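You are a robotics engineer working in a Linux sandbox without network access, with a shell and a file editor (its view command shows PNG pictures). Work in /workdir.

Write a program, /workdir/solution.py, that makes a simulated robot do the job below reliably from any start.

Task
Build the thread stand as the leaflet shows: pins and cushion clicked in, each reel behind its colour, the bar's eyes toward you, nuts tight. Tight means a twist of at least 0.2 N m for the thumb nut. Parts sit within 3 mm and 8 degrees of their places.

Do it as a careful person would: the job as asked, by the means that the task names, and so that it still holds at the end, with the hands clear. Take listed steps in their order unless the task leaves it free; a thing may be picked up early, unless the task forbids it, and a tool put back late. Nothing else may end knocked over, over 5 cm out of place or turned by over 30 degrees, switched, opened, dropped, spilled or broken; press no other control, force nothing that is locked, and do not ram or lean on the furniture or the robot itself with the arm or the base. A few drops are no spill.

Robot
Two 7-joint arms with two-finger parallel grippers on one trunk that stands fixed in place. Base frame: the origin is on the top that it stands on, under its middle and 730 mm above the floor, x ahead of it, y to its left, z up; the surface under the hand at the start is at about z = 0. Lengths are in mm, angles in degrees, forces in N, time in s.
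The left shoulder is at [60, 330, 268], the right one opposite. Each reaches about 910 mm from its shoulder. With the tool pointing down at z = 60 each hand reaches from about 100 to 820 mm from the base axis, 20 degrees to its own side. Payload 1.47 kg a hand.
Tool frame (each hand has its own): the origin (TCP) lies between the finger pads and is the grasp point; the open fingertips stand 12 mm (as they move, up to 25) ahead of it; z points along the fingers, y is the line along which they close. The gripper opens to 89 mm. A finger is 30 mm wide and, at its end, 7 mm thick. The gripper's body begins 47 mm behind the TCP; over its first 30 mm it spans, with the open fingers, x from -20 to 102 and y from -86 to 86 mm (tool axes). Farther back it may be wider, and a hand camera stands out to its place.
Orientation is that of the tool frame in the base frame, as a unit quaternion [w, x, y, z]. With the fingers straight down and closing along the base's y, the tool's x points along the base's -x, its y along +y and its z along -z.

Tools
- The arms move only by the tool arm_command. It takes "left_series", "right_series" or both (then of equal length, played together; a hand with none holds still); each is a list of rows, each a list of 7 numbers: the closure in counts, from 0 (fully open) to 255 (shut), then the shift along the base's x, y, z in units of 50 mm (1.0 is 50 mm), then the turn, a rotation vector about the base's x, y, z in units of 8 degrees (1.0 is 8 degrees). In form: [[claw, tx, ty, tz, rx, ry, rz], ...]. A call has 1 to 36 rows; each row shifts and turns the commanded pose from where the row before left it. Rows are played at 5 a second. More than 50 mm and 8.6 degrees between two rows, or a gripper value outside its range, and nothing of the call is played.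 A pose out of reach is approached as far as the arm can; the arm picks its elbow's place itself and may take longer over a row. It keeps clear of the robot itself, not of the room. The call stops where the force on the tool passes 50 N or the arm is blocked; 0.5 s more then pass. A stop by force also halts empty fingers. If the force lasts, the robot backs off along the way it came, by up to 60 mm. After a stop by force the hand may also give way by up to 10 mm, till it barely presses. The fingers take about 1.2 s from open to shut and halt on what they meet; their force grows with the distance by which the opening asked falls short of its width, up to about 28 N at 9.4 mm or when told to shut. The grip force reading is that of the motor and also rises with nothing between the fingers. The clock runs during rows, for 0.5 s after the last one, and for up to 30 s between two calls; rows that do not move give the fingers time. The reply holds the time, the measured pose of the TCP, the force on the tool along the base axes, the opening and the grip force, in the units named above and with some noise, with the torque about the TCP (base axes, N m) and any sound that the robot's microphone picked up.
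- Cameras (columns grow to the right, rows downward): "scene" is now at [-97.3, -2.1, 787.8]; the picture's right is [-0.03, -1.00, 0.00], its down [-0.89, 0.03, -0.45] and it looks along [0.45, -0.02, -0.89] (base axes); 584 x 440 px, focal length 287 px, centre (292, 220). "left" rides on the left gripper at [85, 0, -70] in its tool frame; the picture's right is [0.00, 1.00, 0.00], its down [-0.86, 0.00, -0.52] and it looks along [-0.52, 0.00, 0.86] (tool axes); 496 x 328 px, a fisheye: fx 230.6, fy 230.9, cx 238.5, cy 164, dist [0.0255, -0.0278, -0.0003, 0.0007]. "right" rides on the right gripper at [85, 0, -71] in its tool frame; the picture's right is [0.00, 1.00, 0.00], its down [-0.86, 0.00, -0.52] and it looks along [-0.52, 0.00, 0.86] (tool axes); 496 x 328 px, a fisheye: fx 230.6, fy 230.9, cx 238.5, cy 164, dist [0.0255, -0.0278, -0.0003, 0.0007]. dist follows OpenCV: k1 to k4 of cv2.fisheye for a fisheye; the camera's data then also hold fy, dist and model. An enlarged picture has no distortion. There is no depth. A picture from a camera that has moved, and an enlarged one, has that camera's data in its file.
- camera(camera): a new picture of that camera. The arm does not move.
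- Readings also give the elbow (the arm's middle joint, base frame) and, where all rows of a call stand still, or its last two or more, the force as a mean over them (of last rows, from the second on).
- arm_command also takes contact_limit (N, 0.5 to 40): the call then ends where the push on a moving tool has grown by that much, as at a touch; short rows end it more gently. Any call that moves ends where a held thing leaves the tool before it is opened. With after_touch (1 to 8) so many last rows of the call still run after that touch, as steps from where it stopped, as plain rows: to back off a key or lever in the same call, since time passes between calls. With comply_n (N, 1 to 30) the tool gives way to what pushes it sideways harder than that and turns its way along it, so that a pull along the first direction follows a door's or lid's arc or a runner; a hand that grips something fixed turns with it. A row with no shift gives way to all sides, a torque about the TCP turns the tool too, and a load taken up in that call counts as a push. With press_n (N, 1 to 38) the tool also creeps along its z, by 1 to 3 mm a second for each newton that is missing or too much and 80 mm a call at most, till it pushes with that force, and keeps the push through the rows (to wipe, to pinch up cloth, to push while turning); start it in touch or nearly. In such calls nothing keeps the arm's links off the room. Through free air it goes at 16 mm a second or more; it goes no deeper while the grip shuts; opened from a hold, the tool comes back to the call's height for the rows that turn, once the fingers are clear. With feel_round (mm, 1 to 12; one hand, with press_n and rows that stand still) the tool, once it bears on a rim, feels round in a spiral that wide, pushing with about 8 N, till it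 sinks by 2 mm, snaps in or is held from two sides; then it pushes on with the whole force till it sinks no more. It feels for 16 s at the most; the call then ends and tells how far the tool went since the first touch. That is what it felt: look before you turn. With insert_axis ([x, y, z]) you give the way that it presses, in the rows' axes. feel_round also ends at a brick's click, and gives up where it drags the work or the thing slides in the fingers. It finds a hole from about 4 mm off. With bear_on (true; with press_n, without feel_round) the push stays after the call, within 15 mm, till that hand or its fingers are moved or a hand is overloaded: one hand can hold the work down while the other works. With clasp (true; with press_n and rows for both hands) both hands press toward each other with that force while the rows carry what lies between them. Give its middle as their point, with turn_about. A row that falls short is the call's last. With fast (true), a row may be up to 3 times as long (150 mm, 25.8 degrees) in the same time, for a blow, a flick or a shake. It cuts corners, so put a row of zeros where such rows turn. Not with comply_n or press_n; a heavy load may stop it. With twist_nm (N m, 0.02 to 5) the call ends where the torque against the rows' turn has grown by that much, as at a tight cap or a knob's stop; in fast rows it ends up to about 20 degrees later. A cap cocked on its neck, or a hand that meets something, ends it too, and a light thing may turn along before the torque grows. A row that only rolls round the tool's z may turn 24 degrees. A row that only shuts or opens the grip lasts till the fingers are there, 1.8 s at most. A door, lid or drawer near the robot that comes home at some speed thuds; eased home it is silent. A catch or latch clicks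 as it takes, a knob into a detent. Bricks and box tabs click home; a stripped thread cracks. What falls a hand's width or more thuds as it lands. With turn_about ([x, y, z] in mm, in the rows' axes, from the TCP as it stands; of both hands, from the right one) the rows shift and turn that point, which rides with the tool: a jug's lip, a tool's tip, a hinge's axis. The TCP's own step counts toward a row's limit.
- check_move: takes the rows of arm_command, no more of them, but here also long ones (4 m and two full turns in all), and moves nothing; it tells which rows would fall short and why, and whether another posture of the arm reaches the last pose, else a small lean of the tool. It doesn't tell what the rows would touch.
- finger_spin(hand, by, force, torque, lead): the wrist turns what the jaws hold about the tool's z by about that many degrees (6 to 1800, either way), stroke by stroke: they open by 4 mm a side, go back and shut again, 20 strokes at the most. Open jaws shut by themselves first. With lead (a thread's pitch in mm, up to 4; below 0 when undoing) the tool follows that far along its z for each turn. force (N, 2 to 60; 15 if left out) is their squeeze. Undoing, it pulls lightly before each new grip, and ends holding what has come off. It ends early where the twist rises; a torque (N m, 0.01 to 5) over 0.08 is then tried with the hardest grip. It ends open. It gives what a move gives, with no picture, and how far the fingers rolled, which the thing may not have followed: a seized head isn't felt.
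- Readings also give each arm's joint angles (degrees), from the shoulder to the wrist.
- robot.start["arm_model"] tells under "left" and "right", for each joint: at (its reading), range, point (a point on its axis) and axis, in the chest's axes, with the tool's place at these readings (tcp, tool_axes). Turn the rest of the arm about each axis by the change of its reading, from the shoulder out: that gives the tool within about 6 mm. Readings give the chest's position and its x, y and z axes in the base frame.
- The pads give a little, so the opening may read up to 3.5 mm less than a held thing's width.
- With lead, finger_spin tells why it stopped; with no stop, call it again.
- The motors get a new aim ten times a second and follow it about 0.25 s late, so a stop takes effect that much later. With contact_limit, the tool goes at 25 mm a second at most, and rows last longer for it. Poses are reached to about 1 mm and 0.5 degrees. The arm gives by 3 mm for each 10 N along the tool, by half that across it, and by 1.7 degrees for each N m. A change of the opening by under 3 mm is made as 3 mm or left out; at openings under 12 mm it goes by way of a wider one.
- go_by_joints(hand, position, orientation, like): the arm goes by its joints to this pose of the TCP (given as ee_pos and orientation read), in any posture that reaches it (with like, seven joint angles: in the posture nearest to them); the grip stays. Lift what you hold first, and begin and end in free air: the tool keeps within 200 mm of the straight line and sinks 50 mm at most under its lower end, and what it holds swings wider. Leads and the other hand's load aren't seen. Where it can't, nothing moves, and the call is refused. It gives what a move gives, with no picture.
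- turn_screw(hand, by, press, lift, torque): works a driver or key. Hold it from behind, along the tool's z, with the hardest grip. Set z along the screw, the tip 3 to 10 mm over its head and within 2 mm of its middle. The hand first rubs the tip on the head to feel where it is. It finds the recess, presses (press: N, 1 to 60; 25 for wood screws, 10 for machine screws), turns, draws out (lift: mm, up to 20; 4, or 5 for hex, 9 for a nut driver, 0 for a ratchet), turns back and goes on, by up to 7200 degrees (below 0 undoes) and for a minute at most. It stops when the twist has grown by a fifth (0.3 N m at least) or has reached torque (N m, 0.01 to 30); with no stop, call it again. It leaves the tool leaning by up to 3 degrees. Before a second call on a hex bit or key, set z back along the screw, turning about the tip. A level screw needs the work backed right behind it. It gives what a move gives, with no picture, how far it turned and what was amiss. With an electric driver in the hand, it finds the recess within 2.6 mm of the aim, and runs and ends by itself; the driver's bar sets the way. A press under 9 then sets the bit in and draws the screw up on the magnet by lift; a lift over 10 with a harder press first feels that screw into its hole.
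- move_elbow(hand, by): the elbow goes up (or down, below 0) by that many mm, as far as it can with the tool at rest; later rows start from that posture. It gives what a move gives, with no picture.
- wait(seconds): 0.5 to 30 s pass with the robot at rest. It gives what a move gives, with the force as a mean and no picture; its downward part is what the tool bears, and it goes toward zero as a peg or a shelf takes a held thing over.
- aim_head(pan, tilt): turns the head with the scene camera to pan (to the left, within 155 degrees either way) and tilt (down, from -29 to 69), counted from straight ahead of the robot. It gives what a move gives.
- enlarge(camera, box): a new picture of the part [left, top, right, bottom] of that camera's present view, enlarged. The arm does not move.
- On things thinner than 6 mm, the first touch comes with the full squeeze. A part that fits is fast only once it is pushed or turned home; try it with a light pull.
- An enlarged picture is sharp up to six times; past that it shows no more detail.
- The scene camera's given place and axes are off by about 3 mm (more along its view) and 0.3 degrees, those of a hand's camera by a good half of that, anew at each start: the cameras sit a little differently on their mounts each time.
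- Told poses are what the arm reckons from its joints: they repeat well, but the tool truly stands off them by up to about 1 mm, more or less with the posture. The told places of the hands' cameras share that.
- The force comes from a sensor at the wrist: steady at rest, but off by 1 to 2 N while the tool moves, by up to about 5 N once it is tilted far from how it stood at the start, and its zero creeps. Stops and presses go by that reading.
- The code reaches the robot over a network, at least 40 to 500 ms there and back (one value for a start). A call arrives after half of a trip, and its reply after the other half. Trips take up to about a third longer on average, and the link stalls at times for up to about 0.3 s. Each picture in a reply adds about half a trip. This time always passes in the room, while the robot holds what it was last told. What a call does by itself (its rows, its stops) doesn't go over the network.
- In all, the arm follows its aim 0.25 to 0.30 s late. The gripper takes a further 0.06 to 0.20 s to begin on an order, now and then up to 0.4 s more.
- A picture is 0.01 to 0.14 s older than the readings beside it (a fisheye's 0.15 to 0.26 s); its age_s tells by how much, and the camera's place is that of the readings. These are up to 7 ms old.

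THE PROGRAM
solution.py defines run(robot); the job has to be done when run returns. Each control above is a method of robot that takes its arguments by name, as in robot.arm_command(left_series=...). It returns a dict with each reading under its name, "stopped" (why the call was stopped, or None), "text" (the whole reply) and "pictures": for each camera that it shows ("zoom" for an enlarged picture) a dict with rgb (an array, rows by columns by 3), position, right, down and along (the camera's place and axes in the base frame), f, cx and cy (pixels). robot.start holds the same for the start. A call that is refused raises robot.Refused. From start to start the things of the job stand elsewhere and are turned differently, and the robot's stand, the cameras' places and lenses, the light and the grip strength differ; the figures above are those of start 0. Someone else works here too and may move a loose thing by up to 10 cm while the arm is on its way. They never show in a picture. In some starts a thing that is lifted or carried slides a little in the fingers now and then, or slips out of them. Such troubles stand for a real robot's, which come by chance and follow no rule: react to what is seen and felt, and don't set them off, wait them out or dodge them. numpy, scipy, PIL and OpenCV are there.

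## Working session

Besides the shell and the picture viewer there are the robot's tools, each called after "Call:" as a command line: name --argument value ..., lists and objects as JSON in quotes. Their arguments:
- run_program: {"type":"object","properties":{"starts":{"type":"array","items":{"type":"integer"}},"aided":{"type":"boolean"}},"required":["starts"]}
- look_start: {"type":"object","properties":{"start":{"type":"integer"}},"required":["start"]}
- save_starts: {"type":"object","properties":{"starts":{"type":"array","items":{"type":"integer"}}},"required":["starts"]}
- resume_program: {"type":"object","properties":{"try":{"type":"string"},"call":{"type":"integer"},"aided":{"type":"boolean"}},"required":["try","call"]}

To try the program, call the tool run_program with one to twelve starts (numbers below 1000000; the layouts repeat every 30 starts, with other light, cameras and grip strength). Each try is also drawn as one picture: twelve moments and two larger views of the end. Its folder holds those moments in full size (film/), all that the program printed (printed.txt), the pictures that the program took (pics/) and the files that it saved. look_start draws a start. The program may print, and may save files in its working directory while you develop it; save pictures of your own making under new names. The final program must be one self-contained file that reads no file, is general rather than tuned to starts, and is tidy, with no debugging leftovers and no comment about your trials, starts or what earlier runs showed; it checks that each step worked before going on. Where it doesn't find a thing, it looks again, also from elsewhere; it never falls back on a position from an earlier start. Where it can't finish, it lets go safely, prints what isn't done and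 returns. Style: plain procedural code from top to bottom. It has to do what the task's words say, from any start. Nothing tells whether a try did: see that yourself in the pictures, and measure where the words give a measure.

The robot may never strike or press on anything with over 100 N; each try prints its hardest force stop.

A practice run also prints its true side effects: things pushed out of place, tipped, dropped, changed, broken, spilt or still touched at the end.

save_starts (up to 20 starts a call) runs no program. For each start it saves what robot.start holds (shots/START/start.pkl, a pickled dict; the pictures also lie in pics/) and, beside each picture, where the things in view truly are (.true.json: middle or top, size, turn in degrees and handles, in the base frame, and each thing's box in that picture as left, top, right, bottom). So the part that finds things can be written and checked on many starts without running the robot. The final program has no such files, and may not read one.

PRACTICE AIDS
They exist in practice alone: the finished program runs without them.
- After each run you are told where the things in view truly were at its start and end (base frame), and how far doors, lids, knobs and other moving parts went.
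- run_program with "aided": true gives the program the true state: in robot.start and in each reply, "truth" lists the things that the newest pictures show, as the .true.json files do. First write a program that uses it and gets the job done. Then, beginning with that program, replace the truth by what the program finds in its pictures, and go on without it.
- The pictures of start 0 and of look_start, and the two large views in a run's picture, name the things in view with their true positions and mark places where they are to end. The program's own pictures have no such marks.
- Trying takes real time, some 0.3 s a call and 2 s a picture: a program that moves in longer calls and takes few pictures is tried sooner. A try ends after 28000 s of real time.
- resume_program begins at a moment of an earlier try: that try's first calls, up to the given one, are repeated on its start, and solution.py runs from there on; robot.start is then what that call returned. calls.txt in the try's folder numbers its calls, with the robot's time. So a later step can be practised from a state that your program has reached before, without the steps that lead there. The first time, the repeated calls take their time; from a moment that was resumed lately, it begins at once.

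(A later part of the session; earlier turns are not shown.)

View /workdir/pics/o.png

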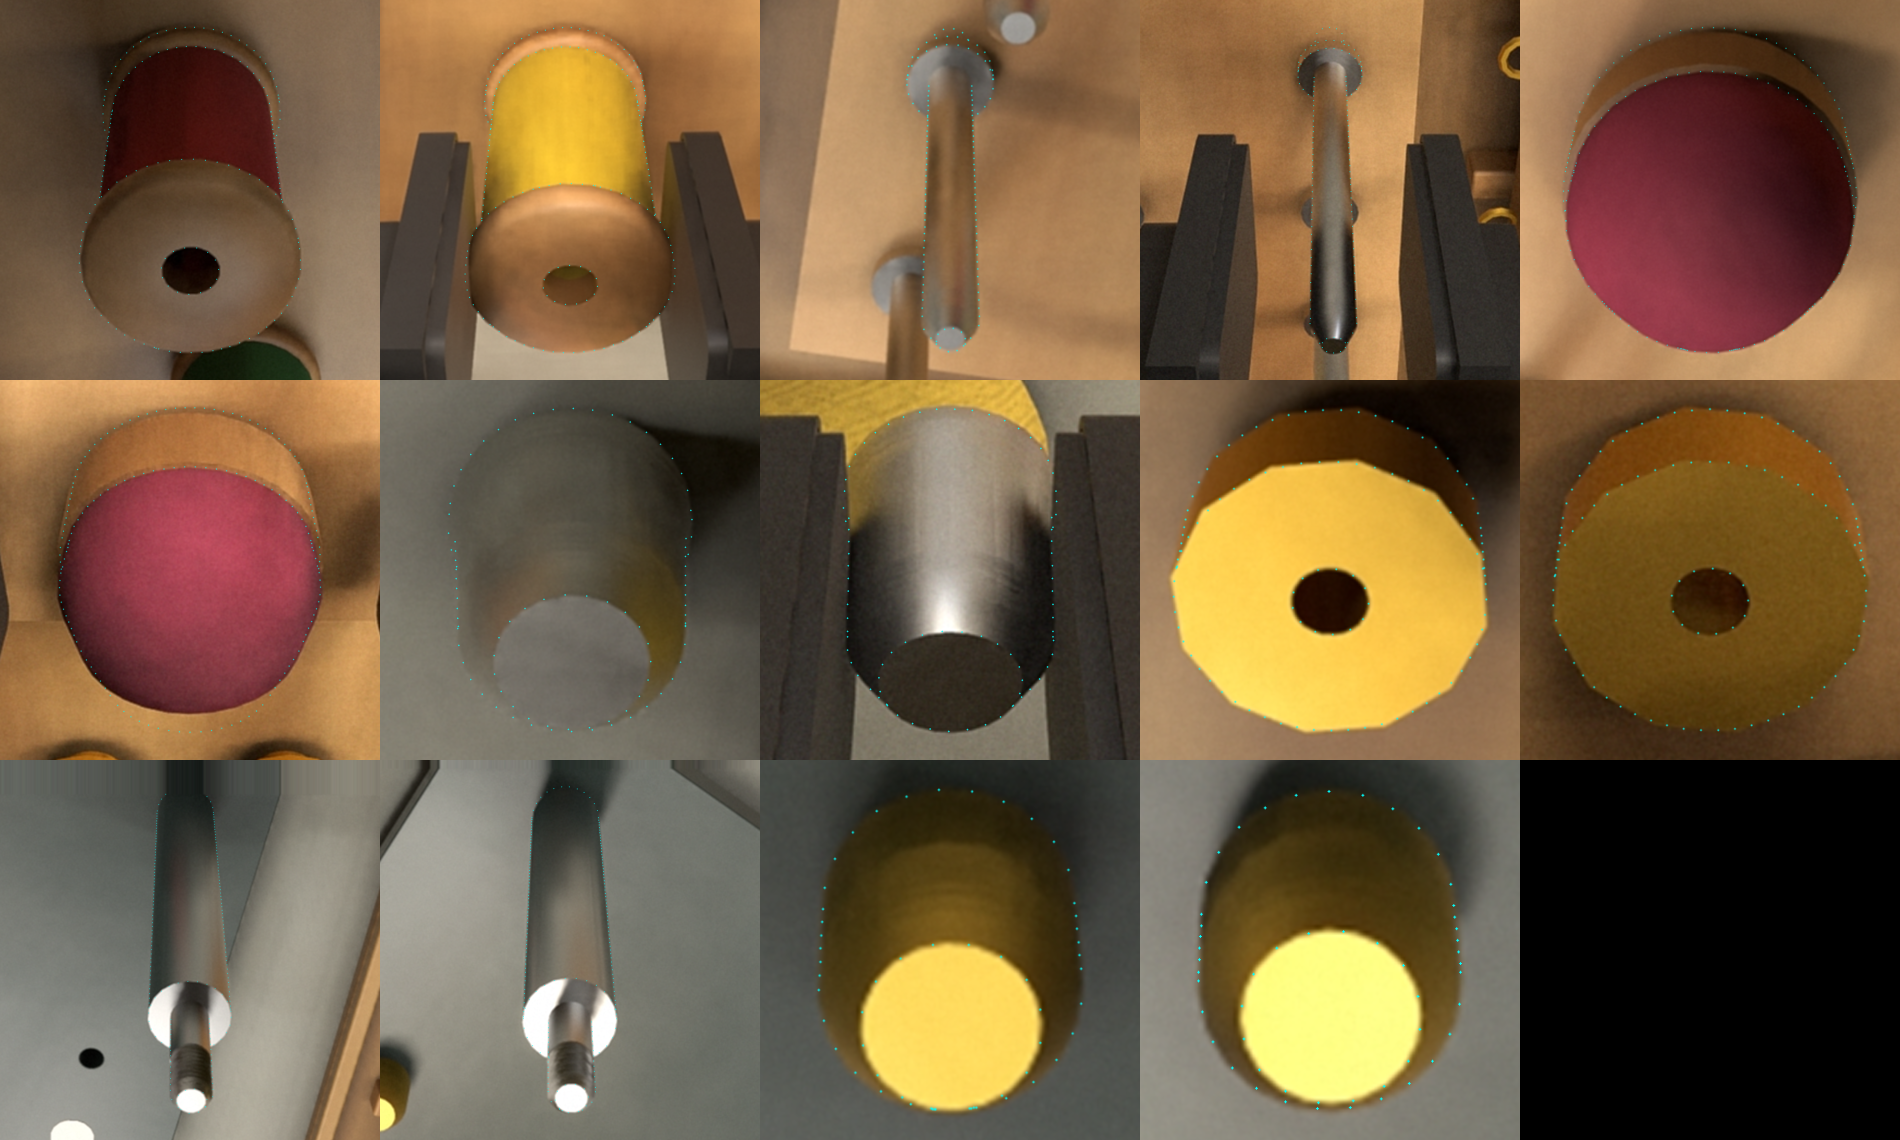

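```bash
cd /workdir && ls && ls src dev runs && cat dev/mk.sh && cat src/a_head.py src/b_shapes.py
```

```text
dev
pics
runs
shots
solution.py
src
start0
dev:
arm.py
cal.pkl
cal0.pkl
dv.py
e1.py
e10.py
e2.py
e3.py
e4.py
e5.py
e6.py
e7.py
e8.py
e9.py
lib0.py
m1.py
m2.py
m3.py
m4.py
mk.sh
mont.py
shapes.py
tune.py
vt.py
wrap.py
x1.py

runs:
002_start1
004_start0
005_start0
006_start0
007_start16
008_start16
009_start16
010_start16
010_start18
010_start5
011_start16
012_start1
012_start12
012_start17
012_start19
012_start22
012_start24
012_start7
012_start9
013_start7
014_start11
014_start15
014_start22
014_start24
014_start28
014_start7
015_start7
016_start15

src:
a_head.py
b_shapes.py
c_move.py
d_see.py
e_base.py
vision.py
#!/bin/bash
# mk.sh [dev file ...] : sources + optional practice files
cd /workdir; cat src/[a-z]_*.py "$@" > solution.py; python -c "import ast;ast.parse(open('solution.py').read())"; python -m pyflakes solution.py 2>/dev/null | head; wc -l solution.py
"""Build the thread stand: base facing the robot, pins, reels, thimble, cushion, bar, nuts.

Lengths are in mm and angles in degrees. Things are found by laying the outline of their known
shape over the edges in a picture: roughly in the scene camera, then closely in a hand camera.
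"""
import cv2
import numpy as np
from scipy.optimize import least_squares, linear_sum_assignment
from scipy.spatial.transform import Rotation

UP = np.array([0.0, 0.0, 1.0])
LEVEL = np.eye(3)
SIDE = {'left': 1, 'right': -1}
TIP = 24.7           # from the TCP to the fingertips
TRAVEL = 205.0       # TCP height that clears the posts and keeps the wrist under the wall cabinet

# The base in its own frame: x along it, y from the colour dots toward the posts, z from the table.
DECK = 15.0
ROW = [-107.5 + 43 * k for k in range(6)]
DOTS = np.array([(x, -57, DECK) for x in ROW])
HOLES = np.array([(x, -30, DECK) for x in ROW])
CUSHION_HOLE = np.array([-40, 42, DECK])
PEG_FOOT = np.array([45, 42, DECK])
POST_FEET = np.array([(-115, 42, DECK), (115, 42, DECK)])
CORNERS = np.array([(-135, -68, DECK), (135, -68, DECK), (135, 68, DECK), (-135, 68, DECK)])

state = {}           # the robot, its latest reading, the cameras' corrections, the base's pose
aims = {}            # for each hand, the pose and the closure that it was last told
things = []          # the parts as last seen


# ---------------------------------------------------------------- geometry

def spin(vector):
    """The rotation matrix of a rotation vector."""
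    return Rotation.from_rotvec(vector, degrees=True).as_matrix()


def heading(way):
    return float(np.degrees(np.arctan2(way[1], way[0])))


def wrap(angle):
    return (angle + 180) % 360 - 180


def tool_rot(yaw, lean=0.0):
    """The tool pointing down, then yawed (0: camera toward the robot) and leant (above 0: camera up)."""
    return spin(yaw * UP) @ np.diag([-1.0, 1.0, -1.0]) @ spin([0, lean, 0])


def on_base(points):
    """Points of the base's own frame in the robot's frame."""
    place, rot = state['base']
    return place + np.asarray(points, float) @ rot.T


def ring(radius, centre, spacing=1.5):
    """Points and tangents of a level circle."""
    angle = np.linspace(0, 2 * np.pi, max(10, int(2 * np.pi * radius / spacing)), endpoint=False)
    c, s = np.cos(angle), np.sin(angle)
    return np.stack([centre[0] + radius * c, centre[1] + radius * s, centre[2] + 0 * c, -s, c, 0 * c], 1)


def line(start, end, spacing=1.5):
    """Points and tangents of a straight edge."""
    way = np.subtract(end, start)
    count = max(1, round(np.linalg.norm(way) / spacing))
    points = start + (np.arange(count)[:, None] + 0.5) / count * way
    return np.hstack([points, np.tile(way / np.linalg.norm(way), (count, 1))])


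def polygon(corners, spacing):
    return np.vstack([line(a, b, spacing) for a, b in zip(corners, np.roll(corners, -1, 0))])


# ---------------------------------------------------------------- shapes
# A turned part has a profile of (radius, height) about its middle and the rims that show as edges;
# any other has a wire of edge points. 'skin' is a ring on which its colour is read.

SHAPES = {
    'pin': {'profile': [(2, -37), (2.9, -36), (2.9, -27), (6, -27), (6, -24), (3, -24), (3, 33.5), (1.5, 37)],
            'rims': [(6, -24), (1.5, 37)], 'skin': (5, -24)},
    'reel': {'profile': [(14, -24), (14.5, -23), (14.5, -21), (13, -20), (13, 20), (14.5, 21), (14.5, 23), (14, 24)],
             'rims': [(13, -20), (3.75, 24)], 'skin': (13, -10)},
    'cushion': {'profile': [(2.9, -22), (2.9, -12), (20, -12), (20, 0), (19.2, 0), (19.2, 4), (18, 10), (14, 16), (8, 20.5), (0, 22)],
                'rims': [(19.2, 0)], 'skin': (18, 10)},
    'thimble': {'profile': [(9, -11), (9, -9), (8.3, 6), (5.5, 11)], 'rims': [(5.5, 11)], 'skin': (8.6, 0)},
    'nut': {'profile': [(13.5, -5), (13.5, 5)], 'rims': [(13.5, 5), (3.3, 5)], 'skin': (8, 5)},
    'bar': {'wire': np.vstack([polygon([(-130, -9, 6), (130, -9, 6), (130, 9, 6), (-130, 9, 6)], 4)]
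                              + [ring(3.75, (x, 0, 6), 1) for x in (-115, 115)]
                              + [ring(r, (x, -14, 0)) for x in ROW for r in (3, 4.6)])},
    'base': {'wire': np.vstack([polygon(CORNERS, 8)] + [ring(6.2, dot) for dot in DOTS]
                               + [ring(3.1, hole) for hole in HOLES])},
    'dot': {'wire': ring(6.2, (0, 0, 0))},
    'hole': {'wire': ring(3.1, (0, 0, 0), 0.7)},
    'peg': {'profile': [(6, 0), (6, 12.5), (4, 14.5)], 'rims': [(4, 14.5)]},
    'post': {'profile': [(6.5, 0), (6.5, 90), (3, 90), (3, 110), (2, 112)], 'rims': [(6.5, 90), (2, 112)]},
}


def unhidden(shape, points, eye):
    """Which of these points on a turned part the eye sees; all in the part's own frame."""
    radii, heights = np.array(shape['profile'], float).T
    way = (eye - points) / np.linalg.norm(eye - points, axis=1, keepdims=True)
    path = points[:, None] + way[:, None] * np.geomspace(0.7, 100, 26)[:, None]
    return ~(np.hypot(path[..., 0], path[..., 1]) < np.interp(path[..., 2], heights, radii, 0, 0) - 0.1).any(1)


def turned_edges(shape, eye):
    """The rims and the silhouette of a turned part, in its own frame."""
    profile = np.array([(0, shape['profile'][0][1])] + shape['profile'] + [(0, shape['profile'][-1][1])], float)
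    slopes = np.diff(profile, axis=0)
    reach, bearing = max(np.hypot(*eye[:2]), 1e-6), np.arctan2(eye[1], eye[0])
    edges = [ring(r, (0, 0, z)) for r, z in shape['rims']]
    for k, ((r, z), (dr, dz)) in enumerate(zip(profile[1:-1], slopes[1:])):
        cosine = (r + dr / max(dz, 1e-6) * (eye[2] - z)) / reach
        if dz > 0.3 and abs(cosine) < 1:
            for angle in (bearing - np.arccos(cosine), bearing + np.arccos(cosine)):
                out = np.array([np.cos(angle), np.sin(angle), 0])
                edges.append(line(r * out + z * UP, (r + dr) * out + (z + dz) * UP))
        if r > 0 and (r, z) not in shape['rims'] and slopes[k, 0] * dz > slopes[k, 1] * dr:
            corner = ring(r, (0, 0, z))
            outward = corner[:, :2] @ eye[:2] / r - r
            facing = [rise * outward - run * (eye[2] - z) > 0 for run, rise in slopes[k:k + 2]]
            edges.append(corner[facing[0] != facing[1]])
    edges = np.vstack(edges)
    return edges[unhidden(shape, edges[:, :3], eye)]


def outline(kind, place, rot, eye):
    """Points and tangents of the edges that a thing shows to the eye."""
    shape = SHAPES[kind]
    edges = shape['wire'] if 'wire' in shape else turned_edges(shape, (eye - place) @ rot)
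    return place + edges[:, :3] @ rot.T, edges[:, 3:] @ rot.T
```

```bash
cd /workdir && cat src/c_move.py src/d_see.py
```

```text
# ---------------------------------------------------------------- moving

def call(control, **arguments):
    reply = getattr(state['robot'], control)(**arguments)
    if 'left_ee_pos' in reply:
        state['reading'] = reply
    return reply


def tool_pose(hand):
    w, x, y, z = state['reading'][hand + '_orientation']
    return np.array(state['reading'][hand + '_ee_pos'], float), Rotation.from_quat([x, y, z, w]).as_matrix()


def finger_gap(hand):
    return state['reading'][hand + '_finger_gap']


def closure(gap):
    return float(np.interp(gap, [0, 6, 12, 22.4, 36.7, 54, 72, 88.7], [255, 235, 220, 190, 150, 100, 50, 0]))


def wrist_roll(hand, place, yaw):
    """About where the last joint stands at this pose when the elbow is up."""
    return SIDE[hand] * (yaw - heading(place - np.array([60, 330 * SIDE[hand], 0]))) - 180


def easy_yaw(hand, place, yaw, period=360, roll=10):
    """Of the yaws that differ from this one by whole periods, the one that puts the last joint nearest to roll."""
    return yaw + SIDE[hand] * period * round((roll - wrist_roll(hand, place, yaw)) / period)


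def take_aim(hand):
    """Go on from where the tool is, after it was stopped or has moved by itself."""
    place, rot = tool_pose(hand)
    yaw = easy_yaw(hand, place, heading(rot[:, 1]) - 90, roll=state['reading'][hand + '_joint angles'][6])
    aims[hand].update(place=place, rot=rot, yaw=yaw, lean=float(np.degrees(np.arctan2(rot[2, 0], -rot[2, 2]))))


def rows_to(hand, place, yaw=None, lean=None, step=40.0, count=None):
    """The rows of a straight move from the hand's aim; the aim moves on to its end."""
    aim = aims[hand]
    start = np.array([*aim['place'], aim['yaw'], aim['lean']])
    way = np.array([*place, aim['yaw'] if yaw is None else yaw, aim['lean'] if lean is None else lean]) - start
    count = count or int(max(np.linalg.norm(way[:3]) / step, np.hypot(*way[3:]) / 7)) + 1
    rows = []
    for k in range(1, count + 1):
        pose = start + way * k / count
        rot = tool_rot(*pose[3:])
        turn = Rotation.from_matrix(rot @ aim['rot'].T).as_rotvec(degrees=True)
        rows.append([aim['claw']] + (way[:3] / count / 50).tolist() + (turn / 8).tolist())
        aim.update(place=pose[:3], rot=rot, yaw=pose[3], lean=pose[4])
    return rows


def still(hand, count):
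    return [[aims[hand]['claw'], 0, 0, 0, 0, 0, 0]] * count


def play(series, **options):
    """Play rows on one hand or both, and let the tools come to rest. True if they got to their aims."""
    length = max(len(rows) for rows in series.values()) + 2
    series = {hand: rows + still(hand, length - len(rows)) for hand, rows in series.items()}
    for first in range(0, length, 36):
        stopped = call('arm_command', **{hand + '_series': rows[first:first + 36] for hand, rows in series.items()},
                       **options)['stopped']
        if stopped:
            break
    arrived = not stopped
    for hand in series:
        place, rot = tool_pose(hand)
        astray = (np.linalg.norm(place - aims[hand]['place']) > 3
                  or Rotation.from_matrix(rot @ aims[hand]['rot'].T).magnitude() > np.radians(2.5))
        if stopped or astray:
            take_aim(hand)
            arrived = False
    return arrived


def move(hand, place, yaw=None, lean=None, step=40.0, **options):
    return play({hand: rows_to(hand, place, yaw, lean, step)}, **options)


def travel_rows(hand, place, yaw, lean=0.0, height=TRAVEL):
    """Up, across and down."""
    start = aims[hand]['place']
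    rows = rows_to(hand, [*start[:2], max(height, start[2])])
    return rows + rows_to(hand, [*place[:2], max(height, place[2])], yaw, lean) + rows_to(hand, place)


def travel(hand, place, yaw, lean=0.0, height=TRAVEL):
    return play({hand: travel_rows(hand, place, yaw, lean, height)})


def settle(hand):
    """Take out what the tool stands off its aim."""
    for _ in range(3):
        miss = aims[hand]['place'] - tool_pose(hand)[0]
        if np.abs(miss).max() < 0.35:
            return
        call('arm_command', **{hand + '_series': [[aims[hand]['claw']] + (miss / 50).tolist() + [0, 0, 0]] + still(hand, 2)})


def set_gap(gap, *hands):
    for hand in hands:
        aims[hand]['claw'] = closure(gap)
    call('arm_command', **{hand + '_series': still(hand, 3) for hand in hands})


def rest_place(hand):
    return np.array([330, 365 * SIDE[hand], 230.0])


def park(*hands):
    """Take the hands aside, out of the scene camera's view of the work."""
    series = {hand: travel_rows(hand, rest_place(hand), 90 * SIDE[hand]) for hand in hands
              if np.linalg.norm(aims[hand]['place'] - rest_place(hand)) > 5}
    return not series or play(series)


def raise_elbow(hand):
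    """Go to the rest place by the joints, into the posture with the elbow up and the wrist unwound."""
    x, y, z, w = Rotation.from_matrix(tool_rot(90 * SIDE[hand])).as_quat().tolist()
    call('go_by_joints', hand=hand, position=rest_place(hand).tolist(), orientation=[w, x, y, z],
         like=[-7, -35, 0, 140, 0, 75, -100])
    take_aim(hand)
    return abs(aims[hand]['yaw'] - 90 * SIDE[hand]) < 5


def unfold_arms():
    """Bring both arms aside: the left elbow passes low under the wall cabinet, the right keeps off the side wall."""
    elbow = state['reading']['left_elbow']
    if elbow[0] > 130 and elbow[2] > 450:
        call('move_elbow', hand='left', by=440 - elbow[2])
        take_aim('left')
    move('left', [*aims['left']['place'][:2], min(aims['left']['place'][2], 240)], step=25)
    move('left', rest_place('left'), step=25)
    return raise_elbow('left') and raise_elbow('right')


# ---------------------------------------------------------------- seeing

def note_cameras():
    """Keep each camera's lens and where it sits: the scene camera in the room, the others on their tools."""
    state['cameras'] = {}
    for name, raw in state['reading']['pictures'].items():
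        place, rot = tool_pose(name) if name in SIDE else (np.zeros(3), LEVEL)
        state['cameras'][name] = {
            'eye': (raw['position'] - place) @ rot, 'axes': rot.T @ np.array([raw['right'], raw['down'], raw['along']]).T,
            'f': raw['f'], 'centre': np.array([raw['cx'], raw['cy']]), 'size': np.array(raw['rgb'].shape[1::-1]),
            'error': np.zeros(6)}


def corrected(pic, error):
    """The picture with its camera shifted and turned in its own axes."""
    return dict(pic, eye=pic['eye'] + pic['axes'] @ error[:3], axes=pic['axes'] @ spin(error[3:]))


def look(name, points, margin):
    """An enlarged picture that holds these points and the margin round them, as far as the camera sees them."""
    camera = state['cameras'][name]
    place, rot = tool_pose(name) if name in SIDE else (np.zeros(3), LEVEL)
    seen = ((np.atleast_2d(points) - place) @ rot - camera['eye']) @ camera['axes']
    seen = (seen[:, None] + margin * np.array([[1, 0, 0], [-1, 0, 0], [0, 1, 0], [0, -1, 0]])).reshape(-1, 3)
    off = np.hypot(seen[:, 0], seen[:, 1]) + 1e-9
    scale = np.arctan2(off, seen[:, 2]) / off if name in SIDE else 1 / seen[:, 2]
    pixels = camera['centre'] + camera['f'] * seen[:, :2] * scale[:, None]
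    low, high = np.clip(pixels.min(0), 0, camera['size'] - 30), np.clip(pixels.max(0), 30, camera['size'])
    raw = call('enlarge', camera=name, box=[int(v) for v in (*low, *high)])['pictures']['zoom']
    return corrected({'rgb': raw['rgb'].astype(np.float32), 'eye': np.array(raw['position'], float),
                      'axes': np.array([raw['right'], raw['down'], raw['along']], float).T, 'f': raw['f'],
                      'centre': np.array([raw['cx'], raw['cy']], float), 'fields': {}}, camera['error'])


def project(pic, points):
    seen = (points - pic['eye']) @ pic['axes']
    return pic['centre'] + pic['f'] * seen[..., :2] / np.maximum(seen[..., 2:], 1.0)


def in_view(pic, pixels):
    return ((pixels > 3) & (pixels < np.array(pic['rgb'].shape[1::-1]) - 3)).all(-1)


def sample(image, pixels):
    """The image's values at these pixels, zero outside it."""
    grid = (pixels.astype(np.float32) - 0.5).reshape(-1, pixels.shape[-2], 2)
    return cv2.remap(image, grid, None, cv2.INTER_LINEAR).reshape(pixels.shape[:-1] + image.shape[2:])


def gradients(pic, blur):
    """The colour structure tensor: xx, yy and xy."""
    smooth = cv2.GaussianBlur(np.log(pic['rgb'] + 15), (0, 0), blur)
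    gx, gy = cv2.Sobel(smooth, -1, 1, 0), cv2.Sobel(smooth, -1, 0, 1)
    return (gx * gx).sum(2), (gy * gy).sum(2), (gx * gy).sum(2)


def edge_response(pic, blur, pixels, normals):
    """How clearly the picture shows edges with these normals at these pixels: 1 at best, below 0 across them."""
    if blur not in pic['fields']:
        xx, yy, xy = gradients(pic, blur)
        noise = 3 * np.percentile(xx + yy, 35) + (0.06 / blur) ** 2
        around = 0.35 * (xx + yy) + 0.65 * cv2.GaussianBlur(xx + yy, (0, 0), 2.0 * blur) + noise
        pic['fields'][blur] = (np.dstack([xx - yy, 2 * xy]) / (1.6 * around[..., None])).astype(np.float32)
    field, (nx, ny) = sample(pic['fields'][blur], pixels), normals.T
    return field[..., 0] * (nx * nx - ny * ny) + field[..., 1] * 2 * nx * ny


def edge_pixels(pic, points, tangents):
    """The pixels of edge points, and the normals of the edges there."""
    pixels = project(pic, points)
    along = project(pic, points + 0.1 * tangents) - pixels
    return pixels, along[:, ::-1] * [1, -1] / (np.linalg.norm(along, axis=1, keepdims=True) + 1e-9)


def edge_matches(pic, kind, place, rot, reach):
    """The thing's edge points in its own frame; for each, the best edge within reach, its normal and a weight."""
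    points, tangents = outline(kind, place, rot, pic['eye'])
    pixels, normals = edge_pixels(pic, points, tangents)
    steps = np.arange(-reach, reach + 0.1, 0.25)[:, None]
    response = np.maximum(edge_response(pic, 1.0, pixels + steps[..., None] * normals, normals), 1e-3)
    best = (response * (1 - 0.5 * (steps / reach) ** 2)).argmax(0)
    mass = (np.abs(steps - steps[best, 0]) <= 1.25) * response ** 2
    weight = 2 * np.clip(response[best, np.arange(len(best))] - 0.15, 0, 0.5) * in_view(pic, pixels)
    return (points - place) @ rot, pixels + ((mass * steps).sum(0) / mass.sum(0))[:, None] * normals, normals, weight


def edge_misfit(pic, place, rot, matches):
    points, pixels, normals, weight = matches
    return weight * ((project(pic, place + points @ rot.T) - pixels) * normals).sum(1)


def likeness(pics, kind, place, rot):
    """The share of a thing's outline, as far as it is in view, that the pictures show."""
    found = []
    for pic in pics:
        pixels, normals = edge_pixels(pic, *outline(kind, place, rot, pic['eye']))
        found.extend(np.clip(edge_response(pic, 1.0, pixels, normals) / 0.8, -0.3, 1)[in_view(pic, pixels)])
    return float(sum(found) / max(len(found), 0.4 * len(pixels)))


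def fit(pics, kind, place, rot, slack, frame=LEVEL, reaches=(4, 3, 2, 2)):
    """Pull a thing's pose onto the edges; slack is how far it may be off along and about the axes of frame."""
    def moved(change):
        return place + frame @ (change * slack)[:3], spin(frame @ (change * slack)[3:]) @ rot

    def misfit(change):
        pose = moved(change)
        return np.concatenate([edge_misfit(pic, *pose, found) for pic, found in zip(pics, matches)] + [change])

    change = np.zeros(6)
    for reach in reaches:
        matches = [edge_matches(pic, kind, *moved(change), reach) for pic in pics]
        change = least_squares(misfit, change, loss='soft_l1', f_scale=0.15 * reach, max_nfev=10).x
    place, rot = moved(change)
    return {'kind': kind, 'place': place, 'rot': rot, 'score': likeness(pics, kind, place, rot)}


def scan(pic, kind, rot, places, step):
    """The rough likeness of a thing at each of some places that lie close together, a step apart."""
    middle = places.mean(0)
    points, tangents = outline(kind, middle, rot, pic['eye'])
    thinned = slice(None, None, max(1, len(points) // (200 if 'wire' in SHAPES[kind] else 70)))
    points, tangents = points[thinned], tangents[thinned]
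    blur = max(1.0, round(0.5 * step * pic['f'] / np.linalg.norm(middle - pic['eye'])))
    pixels = project(pic, places[:, None] + (points - middle))
    return np.clip(edge_response(pic, blur, pixels, edge_pixels(pic, points, tangents)[1]), -0.3, 0.8).mean(1)


def search(pic, kind, poses, low, high, step, count):
    """The likeliest poses of a thing, one for each spot, in a patch of the table; poses are (height, rotation)."""
    grid = np.stack(np.meshgrid(np.arange(low[0], high[0], step), np.arange(low[1], high[1], step), [0.0]), -1)[:, :, 0]
    busy = edge_density(pic, grid + poses[0][0] * UP) > 0.1
    scores, which = np.zeros(busy.shape, np.float32), np.zeros(busy.shape, int)
    tiles = np.where(busy, ((grid - [*low, 0]) // 90) @ [1, 100, 0], -1)
    for tile in np.unique(tiles[busy]):
        cells = tiles == tile
        found = np.array([scan(pic, kind, rot, grid[cells] + height * UP, step) for height, rot in poses])
        scores[cells], which[cells] = found.max(0), found.argmax(0)
    peaks = np.argwhere((scores >= cv2.dilate(scores, np.ones((7, 7)))) & (scores > 0.1))
    peaks = sorted(map(tuple, peaks), key=lambda cell: -scores[cell])[:count]
    return [(grid[cell] + poses[which[cell]][0] * UP, poses[which[cell]][1]) for cell in peaks]


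def edge_density(pic, points):
    """Near 0 where the picture is plain round these points, and near 1 where an edge passes within 12 mm."""
    xx, yy, _ = gradients(pic, 1.0)
    width = int(24 * pic['f'] / np.linalg.norm(points.reshape(-1, 3).mean(0) - pic['eye'])) | 1
    edges = (xx + yy > 12 * np.percentile(xx + yy, 35)).astype(np.float32)
    return sample(cv2.dilate(edges, np.ones((width, width))), project(pic, points))


def tint(pic, points):
    """The colour at these points whatever the brightness: red against green, and yellow against blue."""
    red, green, blue = np.log(np.median(sample(pic['rgb'], project(pic, points)), axis=0) + 15)
    return np.array([red - green, (red + green) / 2 - blue])


def skin_tint(pic, thing):
    radius, height = SHAPES[thing['kind']]['skin']
    points = ring(radius, (0, 0, height))[:, :3]
    seen = unhidden(SHAPES[thing['kind']], points, (pic['eye'] - thing['place']) @ thing['rot'])
    return tint(pic, thing['place'] + (points[seen] if seen.any() else points) @ thing['rot'].T)
```

```bash
cd /workdir && cat src/e_base.py dev/wrap.py dev/x1.py dev/dv.py
```

```text
# ---------------------------------------------------------------- the base

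def table_pictures():
    """The table in three enlargements of the scene camera, with the hands aside."""
    park(*SIDE)
    return [look('scene', [(x, y + dy, 0) for x in (110, 580) for dy in (-220, 220)], 0) for y in (340, 0, -340)]


def find_base(pics):
    """Find the base by its row of dots. True if it was found."""
    best = {'score': 0}
    for pic in pics:
        dots = [place for place, _ in search(pic, 'dot', [(DECK, LEVEL)], (100, -380), (600, 380), 1.5, 14)]
        guesses = []
        for a in dots:
            for b in dots:
                if abs(np.linalg.norm(b - a) - 86) < 3:
                    rot = spin(heading(b - a) * UP)
                    guesses += [(a - rot @ dot, rot) for dot in DOTS[:4]]
        guesses.sort(key=lambda pose: -scan(pic, 'base', pose[1], pose[0][None], 4)[0])
        for place, rot in guesses[:4]:
            found = fit(pics, 'base', place, rot, [3, 3, 0.3, 0, 0, 3])
            best = max(best, found, key=lambda thing: thing['score'])
    if best['score'] < 0.4:
        return False
    state['base'] = best['place'], best['rot']
    return True


def turning_spot(pics):
    """The nearest spot where the base has room to turn, from the edges that other things make on the table."""
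    grid = np.stack(np.meshgrid(np.arange(0.0, 600, 2), np.arange(-500.0, 500, 2), [0.0]), -1)[:, :, 0]
    taken = np.zeros(grid.shape[:2], bool)
    for pic in pics:
        xx, yy, _ = gradients(pic, 1.0)
        edges = (xx + yy > 0.5).astype(np.uint8)
        cv2.fillConvexPoly(edges, cv2.convexHull(project(pic, on_base(
            np.vstack([CORNERS * [1.05, 1.1, 1], CORNERS * [1.05, 1.1, 0]]))).astype(np.int32)), 0)
        for foot in on_base(POST_FEET):
            cv2.line(edges, *project(pic, foot + [[0, 0, 0], [0, 0, 115]]).astype(int).tolist(), 0, 30)
        taken |= sample(edges, project(pic, grid)) > 0
    taken[grid[..., 0] < 160] = False
    room = 2 * cv2.distanceTransform((~taken).astype(np.uint8), cv2.DIST_L2, 5)
    away = np.linalg.norm(grid - state['base'][0], axis=2)
    merit = np.where((grid[..., 0] >= 220) & (away < 160), np.minimum(room, 170) - 0.05 * away, -1000)
    return grid[np.unravel_index(merit.argmax(), merit.shape)]


def slide_base(spot, angle):
    """Take the base by its posts with both hands, slide it to the spot and turn it there."""
    place, rot = state['base']
    posts = sorted((POST_FEET + 77 * UP) @ rot.T, key=lambda post: -(spin(angle / 2 * UP) @ post)[1])
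    posts = dict(zip(('left', 'right'), posts))
    yaws = {}
    for hand, post in posts.items():
        halfway = spot + spin(angle / 2 * UP) @ post
        yaws[hand] = easy_yaw(hand, halfway, heading(rot[:, 1]) + angle / 2, 180) - angle / 2
        aims[hand]['claw'] = closure(45)
    if (play({hand: travel_rows(hand, place + posts[hand] + 75 * UP, yaws[hand]) for hand in SIDE})
            and play({hand: rows_to(hand, place + posts[hand]) for hand in SIDE}, contact_limit=6)):
        set_gap(0, *SIDE)
        if all(9 < finger_gap(hand) < 16 for hand in SIDE):
            series = {hand: rows_to(hand, spot + posts[hand], count=int(np.linalg.norm(spot - place) / 8) + 1) for hand in SIDE}
            for share in np.linspace(0, angle, int(abs(angle) / 4) + 2)[1:]:
                for hand in SIDE:
                    series[hand] += rows_to(hand, spot + spin(share * UP) @ posts[hand], yaws[hand] + share, count=1)
            play(series)
    set_gap(45, *SIDE)
    park(*SIDE)


def face_base():
    """Turn the base on the table till its dots face the robot. Gives the last pictures, or None."""
    for _ in range(7):
        pics = table_pictures()
        if not find_base(pics):
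            continue
        angle = wrap(-heading(state['base'][1][:, 1]))
        if abs(angle) < 12:
            return pics
        slide_base(turning_spot(pics), angle if abs(angle) < 100 else angle / 2)
    return None


def calibrate(hand):
    """Learn how the hand's camera sits on its mount, from views of the base with the hand turned several ways."""
    place, rot = state['base']
    pics = []
    for x, y, z, yaw in ((0, 10, 200, 10), (0, -25, 85, 0), (-20, -45, 185, 90), (0, -90, 185, 180), (20, -45, 185, 250)):
        if travel(hand, on_base((-SIDE[hand] * x, y, z)), SIDE[hand] * yaw + heading(rot[:, 1]), height=185):
            pic = look(hand, on_base(np.vstack([DOTS[1:5], HOLES[1:5]])), 25)
            near = search(pic, 'base', [(0, rot)], place[:2] - 16, place[:2] + 16, 1.5, 1)
            found = fit([pic], 'base', *near[0], [3, 3, 3, 0.5, 0.5, 1], reaches=(8, 5, 3, 2)) if near else {'score': 0}
            if found['score'] > 0.3:
                pics.append((pic, edge_matches(pic, 'base', found['place'], found['rot'], 2)))

    def base_pose(values):
        return np.array([values[6], values[7], 0]), spin(values[8] * UP)

    def misfit(values):
        return np.concatenate([edge_misfit(corrected(pic, values[:6]), *base_pose(values), matches)
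                               for pic, matches in pics] + [values[:6] / [2, 2, 2, 0.2, 0.2, 0.2]])

    park(hand)
    if len(pics) < 4:
        return False
    values = least_squares(misfit, [0] * 6 + [*place[:2], heading(rot[:, 0])]).x
    values = least_squares(misfit, values, loss='soft_l1').x
    state['cameras'][hand]['error'] = state['cameras'][hand]['error'] + values[:6]
    state['base'] = base_pose(values)
    return np.abs(misfit(values)).mean() < 1.0




# ================= practice wrapper (never part of the final program)
import pickle as _pk, time as _tm, traceback as _tb
np.set_printoptions(precision=1, suppress=True, linewidth=220)
_L = open('log.txt', 'w'); _D = {'n': 0, 'pics': 0, 'truth': None}
def _log(*a): print(*a, file=_L, flush=True)
def _truth(name): return [(np.array(t['centre'], float), t['yaw'], t['tilt']) for t in (_D['truth'] or []) if t['name'] == name]
_call0 = call
def call(control, **a):
    import inspect
    who = '<'.join(f.function for f in inspect.stack(0)[1:6] if f.function not in ('play', 'move', 'run', '_run0', 'look', '<module>', '_look0') and not f.function.startswith('_'))
    try: r = _call0(control, **a)
    except Exception as e:
        _log('REFUSED', control, who, e); raise
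    _D['n'] += 1
    if r.get('truth') is not None: _D['truth'] = r['truth']['things'] if isinstance(r['truth'], dict) else r['truth']
    hs = [h for h in SIDE if h + '_series' in a or a.get('hand') == h]
    ex = [l for l in r['text'].split('\n') if not l.startswith(('left_', 'right_', 'time_s', 'chest', 'head', 'left joints allow', 'right joints allow', 'stopped', 'truth', 'picture'))]
    s = f"{_D['n']:3d} {state['reading']['time_s']:6.1f} {control[:3]} {who}"
    if control == 'enlarge': s += f" {a['camera']} p{_D['pics']:03d}"; ex = []
    for h in hs:
        p, R = tool_pose(h); J = r[h + '_joint angles']
        s += f" | {h[0]} {p} d{p - aims[h].get('place', p)} y{wrap(heading(R[:, 1]) - 90):.0f} g{r[h + '_finger_gap']} F{np.array(r[h + '_contact_force'])} J3 {J[2]:.0f} J7 {J[6]:.0f} E{np.array(r[h + '_elbow']).round().astype(int)}"
    _log(s, (r.get('stopped') or '').split(';')[0].replace('the force on the tool changed by as much as was asked', 'touch')[:150], [e[:200] for e in ex] or '')
    return r
_look0 = look
def look(name, points, margin):
    pic = _look0(name, points, margin); pic['id'] = _D['pics']
    _pk.dump(dict(pic, rgb=pic['rgb'].astype(np.uint8), fields={}, name=name, truth=_D['truth'], tcp={h: tool_pose(h) for h in SIDE}, gap={h: finger_gap(h) for h in SIDE}, base=state.get('base'), error=state['cameras'][name]['error']), open(f"p{_D['pics']:03d}.pkl", 'wb'))
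    _D['pics'] += 1
    return pic
_run0 = run
def run(robot):
    t0 = _tm.time()
    _D['truth'] = robot.start.get('truth')
    try: _run0(robot)
    except Exception: _tb.print_exc(file=_L); _L.flush(); print('EXC', _tb.format_exc()[-120:])
    _log('real', _tm.time() - t0, 'cpu', _tm.process_time())
def run(robot):
    state.update(robot=robot, reading=robot.start)
    for hand in SIDE:
        aims[hand] = {'claw': 0.0}
        take_aim(hand)
    note_cameras()
    _log('elbows', unfold_arms())
    pics = face_base()
    def rep(): _log('base', state['base'][0], round(heading(state['base'][1][:, 0]),2), _truth('thread stand base'))
    rep()
    for hand in SIDE:
        _log('cal', calibrate(hand), state['cameras'][hand]['error'].round(2).tolist()); rep()
    def views(hand, p, top, rad):
        for yaw, up in ((60, 45), (170, 45), (240, 80)):
            travel(hand, np.array([p[0], p[1], top + up]), SIDE[hand] * yaw, height=180); look(hand, p, rad)
    set_gap(50, *SIDE)
    T = robot.start['truth']; g = lambda n, k=0: np.array([t for t in T if t['name'] == n][k]['centre'], float)
    views('left', g('cotton reel'), 54, 40); park('left')
    views('right', g('reel pin', 2), 82, 50); views('right', g('pin cushion'), 82, 40); views('right', g('thimble'), 45, 30)
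    views('right', g('guide bar') + [111, -50, -5], 45, 45)
    views('right', on_base(POST_FEET[1] + 90 * UP), 127, 35); views('right', on_base(PEG_FOOT + 5 * UP), 110, 25)
    for yaw, dx in ((-180, -60), (-180, 50)):
        travel('right', g('guide bar') + [dx, 0, 120], yaw); look('right', g('guide bar') + [[-130, 0, 0], [130, 0, 0]], 25)
    park('right')
import sys,pickle,glob,time,numpy as np,cv2
for _f in sorted(glob.glob('/workdir/src/[a-z]_*.py')): exec(compile(open(_f).read(),_f,'exec'))
np.set_printoptions(precision=2,suppress=True,linewidth=170)
def conv(raw,c=None):
    A=np.array([raw['right'],raw['down'],raw['along']],float).T; e=np.array(raw['position'],float)
    if c is not None: e=e+A@c[:3]; A=A@spin(c[3:6])
    return dict(rgb=raw['rgb'].astype(np.float32),eye=e,axes=A,f=raw['f'],centre=np.array([raw['cx'],raw['cy']],float),fields={},tcp=raw.get('tcp'))
def load(n,c=None):
    p=pickle.load(open('/workdir/runs/'+n+'.pkl','rb'))
    if 'eye' not in p: return conv(p,c)
    p['rgb']=p['rgb'].astype(np.float32); return p
def truth(pic,name): return [(np.array(t['centre'],float),t['yaw'],t['tilt']) for t in (pic['truth'] or []) if t['name']==name]
def draw(pic,items,scale=2,crop=True):
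    im=cv2.resize(pic['rgb'][:,:,::-1].astype(np.uint8),None,fx=scale,fy=scale,interpolation=cv2.INTER_CUBIC); U=[]
    for t in items:
        u=project(pic,outline(t['kind'],t['place'],t['rot'],pic['eye'])[0])*scale; U.append(u)
        for a in u: cv2.circle(im,(int(a[0]),int(a[1])),1 if crop else 0,(255,255,0),-1)
    if crop and U:
        U=np.vstack(U); c=(U.min(0)+U.max(0))/2; w=min((U.max(0)-U.min(0)).max()/2*1.15+8,700)
        im=cv2.getRectSubPix(im,(int(2*w),int(2*w)),(int(c[0]),int(c[1])))
    return im
def mont(ims,name='o',cols=4,cell=450,texts=None):
    out=[]
    for i,im in enumerate(ims):
        s=cell/max(im.shape[:2]); im=cv2.resize(im,None,fx=s,fy=s,interpolation=cv2.INTER_AREA if s<1 else cv2.INTER_CUBIC)
        if texts: cv2.putText(im,texts[i],(3,13),0,0.45,(0,255,255),1)
        out.append(im)
    rows=[]
    for i in range(0,len(out),cols):
        H=max(m.shape[0] for m in out[i:i+cols]); row=np.zeros((H,cols*cell,3),np.uint8)
        for j,m in enumerate(out[i:i+cols]): row[:m.shape[0],j*cell:j*cell+m.shape[1]]=m
        rows.append(row)
    cv2.imwrite('/workdir/pics/'+name+'.png',np.vstack(rows))
```

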